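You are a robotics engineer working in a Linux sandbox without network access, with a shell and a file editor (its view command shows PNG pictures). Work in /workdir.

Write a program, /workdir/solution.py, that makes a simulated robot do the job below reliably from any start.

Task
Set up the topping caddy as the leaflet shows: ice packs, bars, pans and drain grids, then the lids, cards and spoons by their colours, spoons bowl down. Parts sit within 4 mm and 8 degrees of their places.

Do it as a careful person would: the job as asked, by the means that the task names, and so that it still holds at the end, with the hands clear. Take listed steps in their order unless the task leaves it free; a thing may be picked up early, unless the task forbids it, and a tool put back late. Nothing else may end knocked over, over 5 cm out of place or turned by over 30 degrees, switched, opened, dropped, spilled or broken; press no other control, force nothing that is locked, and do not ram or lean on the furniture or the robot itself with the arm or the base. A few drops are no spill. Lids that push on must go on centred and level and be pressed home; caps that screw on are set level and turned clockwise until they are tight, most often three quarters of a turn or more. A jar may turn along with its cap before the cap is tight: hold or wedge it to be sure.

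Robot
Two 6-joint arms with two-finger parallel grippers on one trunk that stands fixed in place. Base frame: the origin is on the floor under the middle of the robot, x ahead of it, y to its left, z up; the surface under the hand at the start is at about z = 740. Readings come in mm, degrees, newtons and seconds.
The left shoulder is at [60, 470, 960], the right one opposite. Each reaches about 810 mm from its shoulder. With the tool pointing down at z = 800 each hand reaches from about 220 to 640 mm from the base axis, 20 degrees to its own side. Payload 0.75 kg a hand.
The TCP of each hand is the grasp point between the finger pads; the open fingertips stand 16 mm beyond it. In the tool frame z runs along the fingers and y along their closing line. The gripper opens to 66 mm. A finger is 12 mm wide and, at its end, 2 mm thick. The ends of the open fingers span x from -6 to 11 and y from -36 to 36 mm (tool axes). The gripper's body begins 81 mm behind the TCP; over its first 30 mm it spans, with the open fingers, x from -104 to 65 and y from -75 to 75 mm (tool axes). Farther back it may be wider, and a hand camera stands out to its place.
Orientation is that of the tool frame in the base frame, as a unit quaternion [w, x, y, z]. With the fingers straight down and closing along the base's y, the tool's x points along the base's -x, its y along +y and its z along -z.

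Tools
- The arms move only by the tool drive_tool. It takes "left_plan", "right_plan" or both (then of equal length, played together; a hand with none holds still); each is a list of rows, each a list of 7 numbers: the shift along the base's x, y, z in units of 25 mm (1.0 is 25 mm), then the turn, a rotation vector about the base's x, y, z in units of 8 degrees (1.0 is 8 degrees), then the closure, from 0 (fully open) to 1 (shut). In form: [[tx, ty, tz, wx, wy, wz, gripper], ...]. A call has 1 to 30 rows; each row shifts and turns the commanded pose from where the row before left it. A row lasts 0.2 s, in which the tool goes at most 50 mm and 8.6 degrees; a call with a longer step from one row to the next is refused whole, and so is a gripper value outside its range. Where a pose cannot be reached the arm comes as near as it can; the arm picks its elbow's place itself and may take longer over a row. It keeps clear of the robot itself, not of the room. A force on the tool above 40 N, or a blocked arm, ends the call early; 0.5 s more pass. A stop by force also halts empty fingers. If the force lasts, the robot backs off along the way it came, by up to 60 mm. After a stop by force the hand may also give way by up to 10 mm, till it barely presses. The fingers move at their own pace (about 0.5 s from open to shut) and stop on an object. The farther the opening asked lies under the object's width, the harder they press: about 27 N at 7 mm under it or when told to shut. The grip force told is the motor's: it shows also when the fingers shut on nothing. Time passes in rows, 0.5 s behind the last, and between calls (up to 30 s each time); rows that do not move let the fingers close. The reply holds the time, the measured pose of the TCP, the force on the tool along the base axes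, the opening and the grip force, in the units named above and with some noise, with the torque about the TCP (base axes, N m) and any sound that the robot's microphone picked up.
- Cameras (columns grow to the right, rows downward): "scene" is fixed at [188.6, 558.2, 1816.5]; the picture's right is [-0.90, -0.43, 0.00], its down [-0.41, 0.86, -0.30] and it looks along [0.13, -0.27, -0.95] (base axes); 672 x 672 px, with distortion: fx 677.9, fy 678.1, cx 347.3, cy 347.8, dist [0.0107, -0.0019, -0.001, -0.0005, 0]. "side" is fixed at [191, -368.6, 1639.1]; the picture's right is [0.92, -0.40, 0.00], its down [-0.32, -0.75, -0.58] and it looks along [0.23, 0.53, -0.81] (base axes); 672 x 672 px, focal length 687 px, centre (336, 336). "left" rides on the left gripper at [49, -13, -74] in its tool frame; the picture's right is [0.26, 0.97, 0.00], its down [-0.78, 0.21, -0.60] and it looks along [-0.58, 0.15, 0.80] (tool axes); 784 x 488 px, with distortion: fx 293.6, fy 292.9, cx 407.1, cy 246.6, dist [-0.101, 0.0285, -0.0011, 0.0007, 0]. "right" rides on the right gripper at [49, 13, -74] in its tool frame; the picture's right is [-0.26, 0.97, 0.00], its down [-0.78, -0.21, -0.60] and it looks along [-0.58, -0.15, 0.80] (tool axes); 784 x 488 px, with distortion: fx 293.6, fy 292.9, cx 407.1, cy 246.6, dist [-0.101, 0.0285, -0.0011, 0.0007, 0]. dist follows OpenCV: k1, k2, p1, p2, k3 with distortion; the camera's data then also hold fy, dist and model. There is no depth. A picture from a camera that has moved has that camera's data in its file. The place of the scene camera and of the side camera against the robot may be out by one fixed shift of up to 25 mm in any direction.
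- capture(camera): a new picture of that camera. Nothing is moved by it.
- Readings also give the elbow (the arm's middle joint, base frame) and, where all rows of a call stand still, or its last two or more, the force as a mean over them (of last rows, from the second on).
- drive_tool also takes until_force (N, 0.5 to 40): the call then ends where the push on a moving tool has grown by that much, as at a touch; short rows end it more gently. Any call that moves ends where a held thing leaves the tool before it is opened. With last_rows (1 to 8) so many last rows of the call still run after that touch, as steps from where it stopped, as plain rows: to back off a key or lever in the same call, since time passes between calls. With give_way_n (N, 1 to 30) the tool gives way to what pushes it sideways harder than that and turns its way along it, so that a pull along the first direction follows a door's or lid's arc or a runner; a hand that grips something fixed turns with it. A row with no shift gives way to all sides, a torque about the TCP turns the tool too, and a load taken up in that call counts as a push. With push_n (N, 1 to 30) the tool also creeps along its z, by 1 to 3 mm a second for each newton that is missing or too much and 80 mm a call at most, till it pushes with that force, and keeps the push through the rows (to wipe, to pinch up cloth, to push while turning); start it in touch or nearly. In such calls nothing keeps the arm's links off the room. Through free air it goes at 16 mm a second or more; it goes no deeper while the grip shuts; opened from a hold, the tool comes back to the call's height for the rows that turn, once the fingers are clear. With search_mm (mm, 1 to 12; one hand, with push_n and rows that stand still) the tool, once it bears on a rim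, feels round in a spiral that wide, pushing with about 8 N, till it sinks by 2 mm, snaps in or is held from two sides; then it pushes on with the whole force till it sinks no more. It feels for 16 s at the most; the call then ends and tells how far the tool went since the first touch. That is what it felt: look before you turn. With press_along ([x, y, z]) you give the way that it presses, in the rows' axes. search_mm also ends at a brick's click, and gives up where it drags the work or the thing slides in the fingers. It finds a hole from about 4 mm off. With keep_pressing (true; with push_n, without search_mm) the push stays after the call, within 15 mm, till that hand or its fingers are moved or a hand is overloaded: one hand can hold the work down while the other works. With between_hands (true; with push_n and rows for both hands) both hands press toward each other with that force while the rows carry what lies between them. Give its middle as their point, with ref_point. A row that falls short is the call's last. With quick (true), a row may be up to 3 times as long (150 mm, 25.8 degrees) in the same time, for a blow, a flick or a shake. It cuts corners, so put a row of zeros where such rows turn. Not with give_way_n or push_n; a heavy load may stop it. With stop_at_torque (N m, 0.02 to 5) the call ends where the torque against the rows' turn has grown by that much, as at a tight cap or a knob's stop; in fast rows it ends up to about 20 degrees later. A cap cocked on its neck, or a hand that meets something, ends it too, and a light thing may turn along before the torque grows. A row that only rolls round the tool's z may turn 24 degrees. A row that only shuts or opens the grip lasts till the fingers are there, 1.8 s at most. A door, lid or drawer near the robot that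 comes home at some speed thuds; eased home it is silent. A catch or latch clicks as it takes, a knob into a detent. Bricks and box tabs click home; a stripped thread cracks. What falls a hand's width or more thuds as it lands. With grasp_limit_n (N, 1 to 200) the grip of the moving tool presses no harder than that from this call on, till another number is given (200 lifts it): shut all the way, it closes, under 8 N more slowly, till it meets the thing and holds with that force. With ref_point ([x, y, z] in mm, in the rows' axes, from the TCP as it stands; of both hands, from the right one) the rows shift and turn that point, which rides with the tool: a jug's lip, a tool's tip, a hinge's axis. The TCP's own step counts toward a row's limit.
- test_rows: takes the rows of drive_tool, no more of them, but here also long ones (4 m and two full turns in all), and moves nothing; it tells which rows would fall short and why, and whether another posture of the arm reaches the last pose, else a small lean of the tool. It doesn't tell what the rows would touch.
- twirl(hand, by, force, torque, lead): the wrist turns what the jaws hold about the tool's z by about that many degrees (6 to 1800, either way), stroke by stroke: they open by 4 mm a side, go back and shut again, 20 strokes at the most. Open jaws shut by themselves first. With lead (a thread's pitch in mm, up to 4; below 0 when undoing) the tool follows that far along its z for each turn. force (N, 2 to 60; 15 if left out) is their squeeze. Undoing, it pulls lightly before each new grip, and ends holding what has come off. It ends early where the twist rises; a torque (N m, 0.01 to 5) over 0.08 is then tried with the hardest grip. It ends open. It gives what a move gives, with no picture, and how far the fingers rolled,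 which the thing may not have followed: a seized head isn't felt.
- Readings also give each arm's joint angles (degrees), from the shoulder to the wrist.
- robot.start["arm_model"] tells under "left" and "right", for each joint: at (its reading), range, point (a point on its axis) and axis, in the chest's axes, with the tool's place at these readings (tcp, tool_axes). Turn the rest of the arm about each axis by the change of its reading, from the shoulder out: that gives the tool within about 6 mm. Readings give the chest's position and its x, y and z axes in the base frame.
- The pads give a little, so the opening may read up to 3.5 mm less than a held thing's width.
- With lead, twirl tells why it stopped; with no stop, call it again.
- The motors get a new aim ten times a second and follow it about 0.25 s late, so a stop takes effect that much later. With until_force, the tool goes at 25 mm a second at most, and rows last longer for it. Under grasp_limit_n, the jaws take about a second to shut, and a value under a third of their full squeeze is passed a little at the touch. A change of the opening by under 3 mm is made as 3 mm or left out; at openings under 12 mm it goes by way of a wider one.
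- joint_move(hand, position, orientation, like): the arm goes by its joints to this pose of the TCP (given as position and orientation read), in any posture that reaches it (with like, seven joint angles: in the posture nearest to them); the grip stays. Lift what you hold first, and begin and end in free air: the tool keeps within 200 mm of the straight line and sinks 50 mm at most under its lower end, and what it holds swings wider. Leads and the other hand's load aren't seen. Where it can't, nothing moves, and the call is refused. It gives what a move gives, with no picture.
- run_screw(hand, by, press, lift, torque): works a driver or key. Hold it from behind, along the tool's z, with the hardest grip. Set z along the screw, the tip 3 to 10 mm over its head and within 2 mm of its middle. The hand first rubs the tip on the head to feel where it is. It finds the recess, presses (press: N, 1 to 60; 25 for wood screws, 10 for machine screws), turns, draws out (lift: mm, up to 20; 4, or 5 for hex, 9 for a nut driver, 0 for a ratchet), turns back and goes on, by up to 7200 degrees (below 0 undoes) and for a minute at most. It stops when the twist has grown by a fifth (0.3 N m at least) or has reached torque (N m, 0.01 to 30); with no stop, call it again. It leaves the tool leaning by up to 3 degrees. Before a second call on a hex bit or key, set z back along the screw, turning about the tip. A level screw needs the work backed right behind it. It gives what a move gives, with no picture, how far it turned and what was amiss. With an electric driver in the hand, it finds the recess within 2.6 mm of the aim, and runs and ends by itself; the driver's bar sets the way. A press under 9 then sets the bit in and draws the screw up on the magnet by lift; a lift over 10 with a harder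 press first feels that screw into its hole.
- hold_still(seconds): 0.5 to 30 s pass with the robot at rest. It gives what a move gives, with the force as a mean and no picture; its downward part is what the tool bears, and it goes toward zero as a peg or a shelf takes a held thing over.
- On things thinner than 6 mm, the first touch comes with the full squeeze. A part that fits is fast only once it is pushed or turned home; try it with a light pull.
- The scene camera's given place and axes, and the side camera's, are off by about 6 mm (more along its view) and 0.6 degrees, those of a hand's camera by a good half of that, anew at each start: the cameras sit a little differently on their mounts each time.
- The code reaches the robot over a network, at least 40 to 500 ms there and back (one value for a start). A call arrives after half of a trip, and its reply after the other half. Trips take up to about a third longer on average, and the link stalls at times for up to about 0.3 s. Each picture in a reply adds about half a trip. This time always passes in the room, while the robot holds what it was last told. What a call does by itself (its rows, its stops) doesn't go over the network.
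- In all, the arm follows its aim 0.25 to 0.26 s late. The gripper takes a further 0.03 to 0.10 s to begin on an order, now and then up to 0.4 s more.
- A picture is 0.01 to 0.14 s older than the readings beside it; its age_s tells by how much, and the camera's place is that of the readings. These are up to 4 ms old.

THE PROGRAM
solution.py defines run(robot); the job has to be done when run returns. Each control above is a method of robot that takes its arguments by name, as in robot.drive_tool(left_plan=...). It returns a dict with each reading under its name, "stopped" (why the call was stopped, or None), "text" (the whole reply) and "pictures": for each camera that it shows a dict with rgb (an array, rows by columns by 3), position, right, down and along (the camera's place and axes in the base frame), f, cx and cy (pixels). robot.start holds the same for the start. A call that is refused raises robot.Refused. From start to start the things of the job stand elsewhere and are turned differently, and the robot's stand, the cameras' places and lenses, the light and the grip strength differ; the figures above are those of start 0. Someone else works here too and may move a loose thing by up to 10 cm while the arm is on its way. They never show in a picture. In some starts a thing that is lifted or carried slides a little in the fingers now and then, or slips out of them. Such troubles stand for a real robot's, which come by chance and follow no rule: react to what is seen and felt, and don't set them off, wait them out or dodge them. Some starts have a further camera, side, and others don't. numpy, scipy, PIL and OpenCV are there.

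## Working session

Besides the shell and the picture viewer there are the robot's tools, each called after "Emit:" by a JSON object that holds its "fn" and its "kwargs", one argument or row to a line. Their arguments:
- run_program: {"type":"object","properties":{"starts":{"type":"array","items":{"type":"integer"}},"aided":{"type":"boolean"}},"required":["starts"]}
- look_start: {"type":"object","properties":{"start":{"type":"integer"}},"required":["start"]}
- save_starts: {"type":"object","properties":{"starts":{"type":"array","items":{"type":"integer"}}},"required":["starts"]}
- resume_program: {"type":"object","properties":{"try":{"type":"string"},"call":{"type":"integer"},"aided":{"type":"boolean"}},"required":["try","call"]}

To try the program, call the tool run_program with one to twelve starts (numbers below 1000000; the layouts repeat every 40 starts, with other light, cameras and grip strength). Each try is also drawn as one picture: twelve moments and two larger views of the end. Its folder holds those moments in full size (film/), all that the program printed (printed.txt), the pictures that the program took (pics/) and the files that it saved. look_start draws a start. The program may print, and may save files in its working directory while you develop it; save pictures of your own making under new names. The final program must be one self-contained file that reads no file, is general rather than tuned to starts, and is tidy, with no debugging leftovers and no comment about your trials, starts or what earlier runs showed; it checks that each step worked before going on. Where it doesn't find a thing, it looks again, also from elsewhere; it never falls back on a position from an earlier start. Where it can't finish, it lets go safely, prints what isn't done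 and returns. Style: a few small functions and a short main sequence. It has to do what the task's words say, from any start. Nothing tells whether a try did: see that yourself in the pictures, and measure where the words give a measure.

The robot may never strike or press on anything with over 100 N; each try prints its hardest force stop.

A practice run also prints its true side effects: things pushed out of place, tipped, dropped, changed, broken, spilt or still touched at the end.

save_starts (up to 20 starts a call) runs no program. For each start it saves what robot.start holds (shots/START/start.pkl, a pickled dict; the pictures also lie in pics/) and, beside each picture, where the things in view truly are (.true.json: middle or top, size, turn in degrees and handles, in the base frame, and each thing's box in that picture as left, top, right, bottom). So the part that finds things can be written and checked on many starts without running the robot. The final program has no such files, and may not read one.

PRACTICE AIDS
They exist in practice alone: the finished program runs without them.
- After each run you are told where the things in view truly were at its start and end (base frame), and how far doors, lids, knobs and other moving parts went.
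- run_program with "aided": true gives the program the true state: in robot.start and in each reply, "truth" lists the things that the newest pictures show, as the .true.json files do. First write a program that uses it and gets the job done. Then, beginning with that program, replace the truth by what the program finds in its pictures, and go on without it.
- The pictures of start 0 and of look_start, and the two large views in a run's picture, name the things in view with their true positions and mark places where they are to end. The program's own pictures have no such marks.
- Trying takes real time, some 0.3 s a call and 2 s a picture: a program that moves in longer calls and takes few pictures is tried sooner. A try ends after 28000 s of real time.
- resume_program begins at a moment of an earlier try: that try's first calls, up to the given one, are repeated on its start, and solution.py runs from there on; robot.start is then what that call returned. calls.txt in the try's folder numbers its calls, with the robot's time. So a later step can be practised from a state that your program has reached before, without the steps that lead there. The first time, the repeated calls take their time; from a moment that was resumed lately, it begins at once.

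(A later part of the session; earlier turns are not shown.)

```bash
cd /workdir; wc -l src/*.py; ls dev | tr '\n' ' '; cat src/a_geometry.py src/b_shapes.py
```

```text
    76 src/a_geometry.py
   213 src/b_shapes.py
   380 src/c_vision.py
   306 src/d_arm.py
   161 src/e_table.py
   273 src/f_plan.py
   333 src/g_find.py
   238 src/h_hands.py
   114 src/i_job.py
  2094 total
b1.pkl b2.pkl bs.py build.py cad.pkl cad2.pkl cad3.pkl cal1.py cal2.py cases.pkl common.py d8.py ds.py e1.py e2.py e3.py e4.py e5.py ed.py ev.py ev2.py exp_head.py fe.sh fing.pkl kin.py lg.sh lib.py log.txt m2.py m_caddy.py m_caddy2.py m_caddy3.py m_fing.py m_pan.py m_parts.py m_spoon.py meas.py mv.py o1.txt o2.txt obs0.pkl obs13.pkl obs19.pkl obs21.pkl obs3.pkl obs31.pkl obs4.pkl obs7.pkl ov.py p4.py p5.py parts.pkl pc.py q1.py q2.py q3.py q4.py q5.py q6.py q7.py q8.py q9.py sim.py sm.sh src_010 src_013 src_014 src_020 src_023 src_024 src_024b src_025 st.py t.py t2.py t3.py t4.py t5.py tr.py worlds.py x_data.py x_data2.py x_drop.py x_feel.py x_guard.py x_lim.py x_log.py x_mix.py x_mix2.py x_probe.py x_probe2.py x_probe3.py x_probe4.py x_probe5.py x_probe6.py x_probe7.py x_spoon.py x_strict.py zo.py """Sets up the topping caddy: ice packs, bars, pans, drain grids, lids, cards and spoons.

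Lengths are in mm and angles in degrees. A pose is a 4 x 4 matrix, in the base frame unless
its name says otherwise. Everything is found by fitting its shape to hand-camera pictures.
"""
import functools
import itertools
from dataclasses import dataclass, field, replace

import cv2
import numpy as np
from scipy.spatial.distance import cdist

TABLE = 740.0
TRAY_FLOOR = TABLE + 4
UP = np.array([0.0, 0.0, 1.0])


# ---------------------------------------------------------------- poses

def rotation(vector):
    return cv2.Rodrigues(np.radians(np.asarray(vector, float)))[0]


def pose(at=(0, 0, 0), turn=(0, 0, 0)):
    """The pose at a point, turned by a rotation vector or a rotation matrix."""
    matrix = np.eye(4)
    matrix[:3, :3] = turn if np.ndim(turn) == 2 else rotation(turn)
    matrix[:3, 3] = at
    return matrix


def turned(x=0.0, y=0.0, z=0.0):
    return pose(turn=(x, y, z))


def raised(place, height):
    return pose((0, 0, height)) @ place


def invert(place):
    return pose(-place[:3, :3].T @ place[:3, 3], place[:3, :3].T)


def carry(place, points):
    return np.asarray(points, float) @ place[:3, :3].T + place[:3, 3]


def from_twist(vector):
    return pose(vector[:3], vector[3:])


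def to_twist(place):
    return np.r_[place[:3, 3], np.degrees(cv2.Rodrigues(place[:3, :3].copy())[0].ravel())]


def offset(origin, place):
    """Shift and turn of a pose, in the axes of another."""
    return to_twist(invert(origin) @ place)


def yaw_of(place):
    return np.degrees(np.arctan2(place[1, 0], place[0, 0]))


def tilt_of(place):
    return np.degrees(np.arccos(np.clip(place[2, 2], -1, 1)))


def squared_up(axes):
    u, _, v = np.linalg.svd(np.array(axes, float).T)
    return u @ v


def unit(vectors):
    return vectors / (np.linalg.norm(vectors, axis=-1, keepdims=True) + 1e-12)


# ---------------------------------------------------------------- shapes

def box(x, y, z):
    """A box from three spans; a single number spans that far to both sides of zero."""
    return np.array([(-s, s) if np.isscalar(s) else sorted(s) for s in (x, y, z)], float).T


def corners(block):
    return np.array(list(itertools.product(*block.T)))


def line(start, end, step=3.0):
    """Samples of a straight edge: rows of point and direction."""
    start, end = np.array(start, float), np.array(end, float)
    count = max(1, round(np.linalg.norm(end - start) / step))
    points = start + (np.arange(count)[:, None] + 0.5) / count * (end - start)
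    return np.hstack([points, np.tile(unit(end - start), (count, 1))])


def rounded(x, y, z, radius, facets=5):
    """The corner points of a level rectangle with round corners."""
    points = []
    for quarter, (sx, sy) in enumerate([(1, 1), (-1, 1), (-1, -1), (1, -1)]):
        for angle in np.radians(90 * quarter + np.linspace(0, 90, facets)):
            points.append((sx * (x - radius) + radius * np.cos(angle),
                           sy * (y - radius) + radius * np.sin(angle), z))
    return np.array(points)


def ring(x, y, z, radius=0.0, step=3.0):
    points = rounded(x, y, z, radius, 4 if radius else 1)
    return np.vstack([line(a, b, step) for a, b in zip(points, np.roll(points, -1, 0))])


def walls(outer, inner, z, at=(0, 0)):
    """The four boxes between two rectangles, each given by its half sizes."""
    sides = [box((s * inner[0], s * outer[0]), outer[1], z) for s in (-1, 1)]
    sides += [box(outer[0], (s * inner[1], s * outer[1]), z) for s in (-1, 1)]
    return [side + (*at, 0) for side in sides]


def creases(blocks, step):
    """Samples of the edges that the union of some boxes really has."""
    blocks, samples = np.array(blocks), []
    for block in blocks:
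        for a, b in itertools.combinations(corners(block), 2):
            if np.count_nonzero(a - b) != 1 or np.linalg.norm(a - b) < 5:
                continue
            edge = line(a, b, step)
            u, v = 0.2 * np.eye(3)[a == b]
            around = edge[:, None, None, :3] + np.array([u + v, u - v, v - u, -u - v])[:, None]
            filled = ((around > blocks[:, 0]) & (around < blocks[:, 1])).all(3).any(2).sum(1)
            samples.append(edge[filled % 2 == 1])
    return np.vstack(samples)


@dataclass(eq=False)
class Shape:
    """A kind of thing as it lies flat: z up, y along it, the origin under its middle."""
    name: str
    blocks: list                # boxes that fill it roughly
    edges: np.ndarray = None    # grey things are known by their edges,
    hulls: list = None          # coloured things by the outline of their convex pieces
    marks: np.ndarray = None    # the level edges, or the points in and around it, to search for
    turns: tuple = (0, 180)     # the turns about z that leave it the same,
    rolls: tuple = (0,)         # and those about y that leave its outline the same

    def __post_init__(self):
        self.blocks = np.array(self.blocks)
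        self.bounds = np.array([self.blocks[:, 0].min(0), self.blocks[:, 1].max(0)])


def in_and_around(inside, around):
    return np.vstack([np.c_[inside, np.full(len(inside), 1 / len(inside))],
                      np.c_[around, np.full(len(around), -1 / len(around))]])


LANES = {"yellow": -76.0, "green": 0.0, "red": 76.0}    # along the caddy, as on the leaflet


def caddy_shape():
    blocks = [box(122, (-108, 94), (0, 12)), *walls((122, 67.7), (108.2, 53.6), (0, 58))]
    for side in (-1, 1):
        blocks += [box((side * 108.2, side * 122), 67.7, (58, 70)),
                   box(122, (side * 63.6, side * 67.7), (58, 70))]
        blocks += [box(x, (side * 53.6, side * 67.7), (58, 70))
                   for x in ((-122, -44.8), (-31.2, 31.2), (44.8, 122))]
        blocks += [box(1.9, 43.5, (12, 15)) + (side * x, 0, 0) for x in (20.8, 79.6)]
    for x in LANES.values():
        blocks += walls((17.5, 10.5), (13.5, 6.5), (10, 70), (x, 74.1))
        blocks += walls((29, 7.5), (26.2, 2.5), (10, 26), (x, -96.1))
    edges = creases(blocks, 7)
    return Shape("caddy", blocks, edges, marks=edges[edges[:, 2] > 69.9], turns=(0,))


def tray_shape():
    blocks = [box(140, 165, (0, 4)), *walls((140, 165), (134, 159), (0, 12))]
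    return Shape("tray", blocks, ring(140, 165, 10, 15, 8), marks=ring(140, 165, 10, 15, 16))


def rails_shape():
    """The strips in a tray that the spoons and bars lie on."""
    blocks = [box((20, 130), (y - 2.5, y + 2.5), (4, 10)) for y in (37.5, 107.5)]
    blocks += [box((62, 128), (y - 2.5, y + 2.5), (4, 10)) for y in (-45.5, -125.5)]
    return Shape("rails", blocks, creases(blocks, 4))


def smooth_box(block, radius, corner):
    """The corner points of a box with rounded edges."""
    (x, y, z), middle = (block[1] - block[0]) / 2, block.mean(0)
    levels = [(radius * (1 - np.cos(a)), z - radius * (1 - np.sin(a))) for a in np.radians([0, 30, 60, 90])]
    return middle + np.vstack([rounded(x - inset, y - inset, side * height, corner - inset)
                               for inset, height in levels for side in (-1, 1)])


def ice_shape():
    blocks = [box(25, 47.5, (0, 20))]
    marks = in_and_around(ring(21, 43, 14, 0, 12)[:, :3], ring(33, 55, 14, 0, 14)[:, :3])
    return Shape("ice pack", blocks, hulls=[smooth_box(blocks[0], 4, 5.5)], marks=marks, rolls=(0, 180))


def bar_shape():
    blocks = [box(6, 62.5, (0, 12))]
    ends = creases(blocks, 0.8)
    edges = [ends[abs(ends[:, 4]) < 0.5], *(line((x, -60, z), (x, 60, z), 4) for x in (-6, 6) for z in (0, 12))]
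    marks = [line((x, -60, 12), (x, 60, 12), 6) for x in (-6, 6)] + [line((-5, y, 12), (5, y, 12), 1) for y in (-62.5, 62.5)]
    return Shape("bar", blocks, np.vstack(edges), marks=np.vstack(marks), rolls=(0, 90, 180, 270))


def pan_shape():
    blocks = [box(29.5, 51, (0, 3)), *walls((29.5, 51), (27, 48.5), (0, 39)),
              *walls((35, 57.5), (27, 48.5), (36, 39)), *walls((35, 57.5), (32.3, 54.8), (36, 50))]
    edges = [ring(35, 57.5, 50, 9), ring(32.3, 54.8, 50, 6.5), ring(27, 48.5, 39, 7),
             ring(35, 57.5, 36, 9)]
    return Shape("pan", blocks, np.vstack(edges), marks=np.vstack(edges[:3])[::3])


def grid_shape():
    blocks = [box(24.5, 46, (0, 9)), box(12, 2.5, (9, 29))]
    slots = np.vstack([line((-20, y + side, 9), (20, y + side, 9), 5)
                       for y in 8.6 * np.arange(-4.5, 5) for side in (-1.25, 1.25)])
    plate, tab = ring(24.5, 46, 9), creases(blocks[1:], 3)
    return Shape("drain grid", blocks, np.vstack([plate, slots, tab[tab[:, 2] > 10]]),
                 marks=np.vstack([plate[::2], slots[::3]]))


def lid_shape():
    blocks = [box(31, 53.5, (0, 8)), box(35, 57.5, (8, 11)), box(6, 20, (11, 29))]
    hulls = [np.vstack([rounded(35, 57.5, z, 7.5) for z in (8, 11)]),
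             np.vstack([rounded(31, 53.5, z, 6) for z in (0, 8)]), corners(blocks[2])]
    marks = in_and_around(ring(30, 52, 10, 0, 14)[:, :3], ring(41, 63, 10, 0, 16)[:, :3])
    return Shape("lid", blocks, hulls=hulls, marks=marks)


def card_shape():
    blocks = [box(25, 1.5, (0, 40))]
    inside = [(x, 0, z) for x in np.linspace(-22, 22, 7) for z in (19, 37)]
    around = [(x, 0, z) for x in (-31, 31) for z in (19, 37)] + [(x, 0, 52) for x in (-16, 0, 16)]
    around += [(x, 0, -14) for x in (-16, 0, 16)]
    return Shape("card", blocks, hulls=[corners(blocks[0])], marks=in_and_around(inside, around), rolls=(0, 180))


def spoon_shape():
    """The bowl lies at -y with its hollow up."""
    blocks = [box(6, (-30, 62.5), (2.5, 7.5)), box(12, (-62.5, -28), (0.5, 8.5))]
    bowl = [(11.9 * size * np.cos(a), 17.4 * size * np.sin(a) - 45.1, z)
            for a in np.radians(np.arange(0, 360, 15)) for size, z in ((1, 8.3), (0.95, 4.5), (0.55, 0.5))]
    inside = [(0, y, 6) for y in range(-20, 60, 9)] + [(x, -46, 8) for x in (-8, -8, 8, 8)]
    around = [(x, y, 6) for x in (-12, 12) for y in range(-15, 60, 14)] + [(0, 69, 6), (0, -69, 6)]
    return Shape("spoon", blocks, hulls=[smooth_box(blocks[0], 1.5, 1.6), np.array(bowl)],
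                 marks=in_and_around(inside, around), turns=(0,))


CADDY, TRAY, RAILS = caddy_shape(), tray_shape(), rails_shape()
ICE, BAR, PAN, GRID = ice_shape(), bar_shape(), pan_shape(), grid_shape()
LID, CARD, SPOON = lid_shape(), card_shape(), spoon_shape()
HOLDER = Shape("card holder", [box(20, (side * 2, side * 7.5), (0, 14)) for side in (-1, 1)])


@dataclass(eq=False)
class Thing:
    shape: Shape
    colour: str = None
    place: np.ndarray = None    # None while it is held or lost
    near: np.ndarray = None     # the point where it was last known to be
    setbacks: int = 0           # how often a step with it has gone wrong

    def __str__(self):
        return f"{self.colour or ''} {self.shape.name}".strip()


# One finger in tool axes, with y counted from its pad.
TIP = 16.0
FINGER_EDGES = [((7.5, 0, 16), (-2.3, 0, 16)), ((-2.3, 0, 16), (-25.8, 6.4, -52)),
                ((7.25, 2.2, 16), (19.2, 26.6, -42)), ((7.5, 0, 16), (18.7, 6.2, -42)),
                ((1.85, 1.6, -4), (-18.2, 7.2, -56)), ((1.85, 1.6, -4), (9.8, 6.25, -45))]
FINGER_PIECES = [
    np.array([(7.5, 0, 16), (-2.3, 0, 16), (7.3, 2.2, 16), (-2.3, 2.2, 16), (18.7, 6.2, -42),
              (19.2, 26.6, -42), (-25.8, 6.4, -52), (-25.8, 30, -52)]),
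    np.array([(14 + 13.2 * np.cos(a), y, 13.2 * np.sin(a) - 53)
              for a in np.radians(np.arange(0, 360, 30)) for y in (7, 29)]),
    np.array([(x, y, z) for x, z in ((-28, -52), (18, -52), (22, -81), (-28, -81)) for y in (6.5, 30)])]


def both_fingers(points, gap):
    return [(np.asarray(points) + (0, gap / 2, 0)) * (1, side, 1) for side in (-1, 1)]


def fingers_shape(gap):
    edges = [line(*ends, 2) for edge in FINGER_EDGES for ends in both_fingers(edge, gap)]
    return Shape("fingers", [box(1, 1, (-100, -99))], np.vstack(edges))
```

```bash
cd /workdir; cat src/c_vision.py
```

```text
# ---------------------------------------------------------------- pictures

CHANNELS = {"red": [0], "green": [1], "blue": [2], "yellow": [0, 1]}
RANDOM = np.random.default_rng(0)
BLOOM = 0.3    # by how many mm a thing may look larger or smaller than it is


def camera_pose(data):
    return pose(data["position"], squared_up([data["right"], data["down"], data["along"]]))


def tint(rgb, colour):
    """How strongly each pixel has a colour, whatever its brightness."""
    high = rgb[..., CHANNELS[colour]].min(-1)
    low = np.delete(rgb, CHANNELS[colour], -1).max(-1)
    if colour == "red":    # a dull yellow is not a red
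        low = low + np.maximum(rgb[..., 1] - rgb[..., 2], 0) / 2
    return (high - low) / (high + low + 20) - (0.1 if colour == "yellow" else 0)


def slopes(image):
    return [cv2.Sobel(image, -1, *order, scale=1 / 8) for order in ((1, 0), (0, 1))]


def edge_tensor(rgb):
    """Products xx, xy and yy of the brightness slopes, relative to the local brightness."""
    light = cv2.GaussianBlur(rgb, (0, 0), 4) + 30
    x, y = (slope / light for slope in slopes(cv2.GaussianBlur(rgb, (0, 0), 0.8)))
    return np.dstack([(x * x).mean(2), (x * y).mean(2), (y * y).mean(2)])


def sample(image, pixels, how=cv2.INTER_LINEAR):
    return cv2.remap(image, pixels.astype(np.float32), None, how, borderMode=cv2.BORDER_REPLICATE)


class View:
    """A picture, the pose of its camera and the pixels that the fingers leave clear."""

    def __init__(self, data, place, fingers=(), joints=None):
        self.data, self.place, self.joints = data, place, joints
        self.rgb = np.ascontiguousarray(data["rgb"][..., :3])
        self.clear = np.zeros(self.rgb.shape[:2], np.uint8)
        self.clear[3:-3, 3:-3] = 1
        self.layers = {}
        if len(fingers):
            self.clear &= ~self.covered(fingers)

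    def seen_from(self, place):
        """The same picture, with its camera's pose given in another frame."""
        view = object.__new__(View)
        view.__dict__.update(self.__dict__, place=place)
        return view

    def covered(self, pieces):
        """The pixels behind convex pieces that are given in the camera's axes."""
        mask = np.zeros_like(self.clear)
        for piece in pieces:
            pairs = np.array(list(itertools.combinations(piece, 2)))
            share = np.linspace(0, 1, 12)[:, None, None]
            points = (pairs[:, 0] * share + pairs[:, 1] * (1 - share)).reshape(-1, 3)
            points = points[points[:, 2] > 3]
            hull = cv2.convexHull((points[:, :2] / points[:, 2:]).astype(np.float32))[:, 0]
            rim = np.vstack([np.linspace(a, b, 20) for a, b in zip(hull, np.roll(hull, -1, 0))])
            cv2.fillPoly(mask, [self.project(np.c_[rim, np.ones(len(rim))]).astype(np.int32)], 1)
        return cv2.dilate(mask, np.ones((9, 9), np.uint8))

    def project(self, points):
        """Pixels of points that are given in the camera's axes."""
        depth = np.maximum(points[..., 2], 1e-3)
        x, y = points[..., 0] / depth, points[..., 1] / depth
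        k1, k2, p1, p2, k3 = self.data.get("dist", np.zeros(5))
        r = np.minimum(x * x + y * y, 3.5)
        scale = 1 + r * (k1 + r * (k2 + r * k3))
        u = x * scale + 2 * p1 * x * y + p2 * (r + 2 * x * x)
        v = y * scale + 2 * p2 * x * y + p1 * (r + 2 * y * y)
        u, v = self.data["f"] * u, self.data.get("fy", self.data["f"]) * v
        return np.clip(np.stack([u + self.data["cx"], v + self.data["cy"]], -1), -9000, 9000)

    def pixels(self, points):
        return self.project(carry(invert(self.place), points))

    def shows(self, pixels):
        height, width = self.clear.shape
        spot = np.clip(np.rint(pixels), 0, (width - 1, height - 1)).astype(int)
        return self.clear[spot[..., 1], spot[..., 0]] > 0

    def layer(self, colour):
        """The slopes of a colour, or without one the edge tensor, and their noise level."""
        if colour not in self.layers:
            self.layers.clear()
            if colour:
                layer = np.dstack(slopes(cv2.GaussianBlur(tint(np.float32(self.rgb), colour), (0, 0), 0.9)))
                self.layers[colour] = layer, 0.015
            else:
                layer = edge_tensor(np.float32(self.rgb))
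                noise = np.sqrt(np.median((layer[..., 0] + layer[..., 2])[self.clear > 0]))
                self.layers[colour] = layer, 1.6 * noise + 0.002
        return self.layers[colour]

    def edges_near(self, pixels, normals, reach, colour):
        """Where edges cross the normals through some pixels: their distances and weights."""
        layer, noise = self.layer(colour)
        steps = np.arange(-reach - 1, reach + 1.1, 1.0 if reach > 8 else 0.5)
        x, y = normals[:, :1], normals[:, 1:]
        track = pixels[:, None] + steps[:, None] * normals[:, None]
        aside = 1.5 * np.hstack([-y, x])[:, None]
        values = sum(sample(layer, track + k * aside, cv2.INTER_CUBIC) for k in (-1, 0, 1)) / 3
        if colour:
            across = -(values[..., 0] * x + values[..., 1] * y)
            whole = np.hypot(values[..., 0], values[..., 1])
        else:
            across = values[..., 0] * x * x + 2 * values[..., 1] * x * y + values[..., 2] * y * y
            across, whole = np.sqrt(abs(across)), np.sqrt(abs(values[..., 0] + values[..., 2]))
        before, here, after = across[:, :-2], across[:, 1:-1], across[:, 2:]
        peak = (here > before) & (here >= after) & (here > noise) & (here > 0.9 * whole[:, 1:-1])
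        weight = peak * self.shows(track[:, 1:-1]) * here / (abs(here) + 2 * noise)
        nudge = 0.5 * (before - after) / np.minimum(before - 2 * here + after, -1e-9)
        where = steps[1:-1] + np.clip(nudge, -0.5, 0.5) * (steps[1] - steps[0])
        best = np.argsort(-weight, 1)[:, :2 + int(reach // 5)]
        return np.take_along_axis(where, best, 1), np.take_along_axis(weight, best, 1)


# ---------------------------------------------------------------- fitting a shape to pictures

def hidden(points, eye, blocks, margin):
    """Whether boxes, grown by a margin, stand between points and the eye."""
    rays = (eye - points)[:, None] + 1e-9
    a = (blocks[:, 0] - margin - points[:, None]) / rays
    b = (blocks[:, 1] + margin - points[:, None]) / rays
    enter, leave = np.minimum(a, b).max(2), np.maximum(a, b).min(2)
    return ((enter < leave) & (leave > 1e-3) & (enter < 1)).any(1)


def outline(hulls, in_camera):
    """Samples of the outline of convex pieces, running clockwise in the picture."""
    def flat(points):
        points = carry(in_camera, points)
        return points[:, :2] / np.maximum(points[:, 2:], 1)

    rims = [hull[cv2.convexHull(flat(hull).astype(np.float32), returnPoints=False)[:, 0]]
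            for hull in hulls]
    samples = []
    for rim in rims:
        ends = np.roll(rim, -1, 0)
        run = np.r_[0, np.cumsum(np.linalg.norm(flat(ends) - flat(rim), axis=1))]
        spots = np.linspace(0, run[-1], int(np.clip(run[-1] * 80, 40, 160)), endpoint=False)
        side = np.searchsorted(run, spots, "right") - 1
        share = (spots - run[side]) / (run[side + 1] - run[side])
        edge = np.hstack([rim[side] + share[:, None] * (ends - rim)[side], unit(ends - rim)[side]])
        for other in (flat(other) for other in rims if other is not rim):
            along, to = np.roll(other, -1, 0) - other, flat(edge[:, :3])[:, None] - other
            edge = edge[(along[:, 0] * to[..., 1] < along[:, 1] * to[..., 0]).any(1)]
        samples.append(edge)
    return np.vstack(samples)


def facing_edges(shape, in_camera):
    """The samples of a shape's edges that a camera sees."""
    if shape.hulls:
        return outline(shape.hulls, in_camera)
    return shape.edges[~hidden(shape.edges[:, :3], invert(in_camera)[:3, 3], shape.blocks, -0.4)]


def visible_edges(shape, place, view, others):
    """The points of a shape's edges that a view should show, with their pixels and normals."""
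    eye, edges = view.place[:3, 3], facing_edges(shape, invert(view.place) @ place)
    points = carry(place, edges[:, :3])
    pixels = view.pixels(points)
    along = view.pixels(carry(place, edges[:, :3] + 0.1 * edges[:, 3:])) - pixels
    keep = view.shows(pixels) & (carry(invert(view.place), points)[:, 2] > 20)
    keep &= np.linalg.norm(along, axis=1) > (0 if shape.hulls else 0.03)
    for other in others:
        back = invert(other.place)
        local, local_eye = carry(back, points), carry(back, eye)
        near = np.flatnonzero(keep & hidden(local, local_eye, other.shape.bounds[None], 1))
        keep[near] = ~hidden(local[near], local_eye, other.shape.blocks, 0.5)
    along = unit(along[keep])
    return points[keep], pixels[keep], np.c_[along[:, 1], -along[:, 0]]


def edge_gains(view, points, pixels, normals, frame, body):
    """How far edge points move along their normals as a body shifts, turns in a frame, or swells."""
    pull = np.stack([((view.pixels(points + 0.05 * axis) - pixels) * normals).sum(1) / 0.05 for axis in np.eye(3)], 1)
    bounds, local = body.shape.bounds, carry(invert(body.place), points)
    swell = (pull @ body.place[:3, :3]) * (2 * local - bounds.sum(0)) / (bounds[1] - bounds[0])
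    pull = pull @ frame[:3, :3]
    return np.c_[pull, np.radians(np.cross(carry(invert(frame), points), pull)), swell.sum(1)]


@dataclass
class Fit:
    place: np.ndarray
    support: float = 0.0            # the share of the expected edges that the pictures show
    count: int = 0                  # how many edge points were expected
    certainty: np.ndarray = None    # the pose's information matrix, from the pictures alone

    @property
    def evidence(self):
        return self.count * (self.support - 0.45)


def snap(twists, gains, where, weight, spread, blurs):
    """Draws each of many pose guesses onto the edges near it; gives the best and its certainty."""
    pairs = (gains[:, :, None] * gains[:, None]).reshape(len(gains), -1)
    for blur in blurs:
        miss = where - (twists @ gains.T)[..., None]
        near = weight / (1 + (miss / blur) ** 2) ** 2
        total = near.sum(2) + 1e-9
        trust = total / (total + 0.3) / (2 * max(blur, 1) ** 2)
        goal = (near * where).sum(2) / total
        certainty = (trust @ pairs).reshape(-1, len(spread), len(spread))
        twists = np.linalg.solve(certainty + np.diag(spread ** -2), ((trust * goal) @ gains)[..., None])[..., 0]
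    best = np.argmax(near.max(2).sum(1) - 0.01 * len(gains) * ((twists / spread) ** 2).sum(1))
    return twists[best], certainty[best]


def fit(thing, views, guess, spread, others=(), frame=None):
    """Fits a thing to views. Its guessed pose may be off by spread, along and about a frame."""
    frame = guess if frame is None else frame
    spread, twist = np.r_[spread, BLOOM], np.zeros(7)
    result = Fit(guess)
    for share, tries in ((1.0, 120), (0.35, 40), (0.05, 1), (0.0, 1)):
        seen = [(view, *visible_edges(thing.shape, result.place, view, others)) for view in views]
        seen = [entry for entry in seen if len(entry[1])]
        if sum(len(entry[1]) for entry in seen) < 12:
            return Fit(guess)
        gains = np.vstack([edge_gains(*entry, frame, Thing(thing.shape, place=result.place)) for entry in seen])
        blur = share * np.percentile(np.linalg.norm(gains * spread, axis=1), 80)
        reach = np.clip(np.ceil(2.5 * blur), 4, 45)
        where, weight = map(np.vstack, zip(*(view.edges_near(pixels, normals, reach, thing.colour)
                                             for view, _, pixels, normals in seen)))
        where += (gains[:, :6] @ twist[:6])[:, None]
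        some = slice(None, None, 1 + len(gains) // 300 if tries > 1 else 1)
        twists = twist + share * spread * RANDOM.normal(size=(tries, 7)) * (np.arange(tries) > 0)[:, None]
        blurs = np.geomspace(np.clip(blur / 2, 1.2, 6), 1, 7)
        twist, certainty = snap(twists, gains[some], where[some], weight[some], spread, blurs)
        found = ((abs(where - (gains @ twist)[:, None]) < 1.3) & (weight > 0)).any(1)
        place = from_twist(to_twist(frame @ from_twist(twist[:6]) @ invert(frame) @ guess))
        result = Fit(place, found.mean(), len(found), certainty[:6, :6])
    return result


# ---------------------------------------------------------------- searching the table

CELL = 2


def level_grid(area, height, step):
    (x0, x1), (y0, y1) = area
    x, y = np.meshgrid(np.arange(x0, x1, step), np.arange(y0, y1, step))
    return np.dstack([x, y, np.full(x.shape, height)])


def level_pixels(view, area, height, step):
    """The pixels of a level grid of points, and how steeply the view shows each."""
    points = level_grid(np.array(area) + (0, 8 * step), height, 8 * step)
    coarse = np.dstack([view.pixels(points), unit(view.place[:3, 3] - points)[..., 2]])
    fine = cv2.warpAffine(np.float32(coarse), 8 * np.eye(2, 3), [int(side // step) for side in np.ptp(area, 1)])
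    return fine[..., :2], fine[..., 2] * sample(view.clear, fine[..., :2], cv2.INTER_NEAREST)


def top_view(views, area, height, colour):
    """What the views show on a level plane: a colour's share, or edges as doubled directions."""
    total = count = 0
    for view in views:
        pixels, steepness = level_pixels(view, area, height, CELL if colour else CELL / 2)
        rgb, weight = sample(np.float32(view.rgb), pixels), steepness[..., None] ** 4
        if colour:
            value = np.clip(tint(rgb, colour) / 0.1 - 0.8, 0, 1)[..., None]
        else:
            xx, xy, yy = cv2.split(edge_tensor(rgb))
            strength = np.sqrt(xx + yy) + 1e-6
            crest = np.maximum(strength - cv2.GaussianBlur(strength, (0, 0), 2.5), 0)
            value = np.dstack([xx - yy, 2 * xy]) * (crest / (crest + view.layer(None)[1]) / strength ** 2)[..., None]
        total, count = total + value * weight, count + weight
    result = np.float32(total / (count + 0.02))
    return result if colour else result[::2, ::2]


def search(thing, views, area, ground, most):
    """The likeliest poses of a thing that lies flat in an area of the table."""
    marks, margin = thing.shape.marks, int(np.linalg.norm(thing.shape.marks[:, :2], axis=1).max() / CELL) + 2
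    wide = np.array(area) + np.array([-margin, margin]) * CELL
    levels = {z: top_view(views, wide, ground + z, thing.colour) for z in np.unique(marks[:, 2])}
    rows, columns = np.array(next(iter(levels.values())).shape[:2]) - 2 * margin
    best, best_yaw = np.full((rows, columns), -1, np.float32), np.zeros((rows, columns))
    for yaw in np.arange(0, 360 / len(thing.shape.turns), min(6, 110 / margin)):
        spots = margin + np.rint(carry(turned(z=yaw), marks[:, :3])[:, :2] / CELL).astype(int)
        score, layers = np.zeros((rows, columns), np.float32), {}
        for (column, row), mark in zip(spots, marks):
            key = mark[2], round(mark[3], 3) if thing.colour else round(np.degrees(np.arctan2(mark[4], mark[3])) % 180)
            if key not in layers:
                if thing.colour:
                    layers[key] = levels[key[0]][..., 0] * key[1]
                else:
                    double = np.radians(2 * (key[1] + yaw))
                    layer = levels[key[0]] @ -np.float32([np.cos(double), np.sin(double)])
                    layers[key] = cv2.dilate(layer, np.ones((2, 2), np.uint8)) / len(marks)
            score += layers[key][row:row + rows, column:column + columns]
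        best_yaw[score > best], best = yaw, np.maximum(best, score)
    peaks = np.argwhere((best == cv2.dilate(best, np.ones((9, 9), np.uint8))) & (best > 0.1))
    peaks = sorted(map(tuple, peaks), key=lambda peak: -best[peak])[:most]
    return [(best[row, column], pose((area[0][0] + CELL * column, area[1][0] + CELL * row, ground),
                                     (0, 0, best_yaw[row, column]))) for row, column in peaks]


# ---------------------------------------------------------------- searching for a thing that lies anyhow

VOXEL = 4


def directions(steps):
    """Unit vectors all round: through a grid on the faces of a cube."""
    grid = np.array(list(itertools.product(range(-steps, steps + 1), repeat=3)))
    return unit(grid[abs(grid).max(1) == steps])


EDGE_WAYS = directions(2)[:49]


def edge_planes(view, colour):
    """The rows and columns of a view's edges, and the normals of the planes through them and the eye."""
    layer, noise = view.layer(colour)
    if colour:
        strength, angle = np.hypot(layer[..., 0], layer[..., 1]), np.arctan2(layer[..., 1], layer[..., 0])
    else:
        xx, xy, yy = cv2.split(layer)
        strength, angle = np.sqrt(xx + yy), np.arctan2(2 * xy, xx - yy) / 2
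    is_edge = (strength > 1.3 * noise) & (strength > 1.2 * cv2.GaussianBlur(strength, (0, 0), 2.5))
    rows, columns = np.nonzero(cv2.morphologyEx(is_edge * view.clear, cv2.MORPH_OPEN, np.ones((2, 2))))
    x, y = np.cos(angle[rows, columns]), np.sin(angle[rows, columns])
    z = (x * (view.data["cx"] - columns) + y * (view.data["cy"] - rows)) / view.data["f"]
    return rows, columns, unit(np.c_[x, y, z]) @ view.place[:3, :3].T


def edge_volumes(views, area, heights, colour):
    """For each way that an edge may run: in what percentage of the views one passes each voxel."""
    grids = [[np.vstack(part) for part in zip(*(level_pixels(view, area, z, VOXEL) for z in heights))] for view in views]
    shown = sum(steepness > 0 for _, steepness in grids)
    planes, volumes = [edge_planes(view, colour) for view in views], []
    for way in EDGE_WAYS:
        total = 0
        for view, (rows, columns, normals), (pixels, _) in zip(views, planes, grids):
            blank, along = np.ones_like(view.clear), abs(normals @ way) < 0.27
            blank[rows[along], columns[along]] = 0
            total += sample(np.maximum(1 - cv2.distanceTransform(blank, cv2.DIST_L2, 3) / 7, 0), pixels)
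        volumes.append(np.uint8(100 * total / np.clip(shown + 1, 3, len(views))).reshape(len(heights), -1, shown.shape[1]))
    return volumes


def lying(shape, up):
    """A shape with one of its directions turned up, its middle over the origin and its foot on it."""
    axis = np.cross(up, UP) + (1e-6, 0, 0)
    place = pose(turn=unit(axis) * np.degrees(np.arccos(up[2]))) @ pose(-shape.bounds.mean(0))
    return raised(place, -min(carry(place, corners(block))[:, 2].min() for block in shape.blocks))


def search_anyhow(thing, views, area, highest):
    """For each way up that a thing may lie, its likeliest pose in an area; the best come first."""
    shape, found = thing.shape, []
    margin, floors = int(np.linalg.norm(np.ptp(shape.bounds, 0)) / 2 / VOXEL) + 1, int((highest - TABLE) / VOXEL) + 1
    wide = np.array(area) + np.array([-margin, margin]) * VOXEL
    volumes = edge_volumes(views, wide, TABLE + VOXEL * np.arange(floors + 2 * margin), thing.colour)
    rows, columns = np.array(volumes[0].shape[1:]) - 2 * margin
    eyes = [turned(z=yaw) @ turned(y=155) @ pose((0, 0, -250)) for yaw in (0, 90, 180, 270)]
    for up in (up for up in directions(3) if up[1] >= 0 or 180 not in shape.turns):
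        place, options = lying(shape, up), []
        marks = np.vstack([facing_edges(shape, invert(eye) @ place) for eye in eyes])
        marks = marks[np.linspace(0, len(marks) - 1, 70).astype(int)]
        for turn in (turned(z=yaw) @ place for yaw in range(0, 360, 10)):
            spots = np.rint(carry(turn, marks[:, :3]) / VOXEL).astype(int) + (margin, margin, 0)
            score = np.zeros((floors, rows, columns), np.uint16)
            for (x, y, z), way in zip(np.maximum(spots, 0), abs(marks[:, 3:] @ turn[:3, :3].T @ EDGE_WAYS.T).argmax(1)):
                score += volumes[way][z:z + floors, y:y + rows, x:x + columns]
            spot = VOXEL * np.array(np.unravel_index(score.argmax(), score.shape)[::-1]) + (area[0][0], area[1][0], TABLE)
            options.append((int(score.max()), pose(spot) @ turn))
        found += sorted(options, key=lambda option: -option[0])[:3]
    return sorted(found, key=lambda option: -option[0])
```

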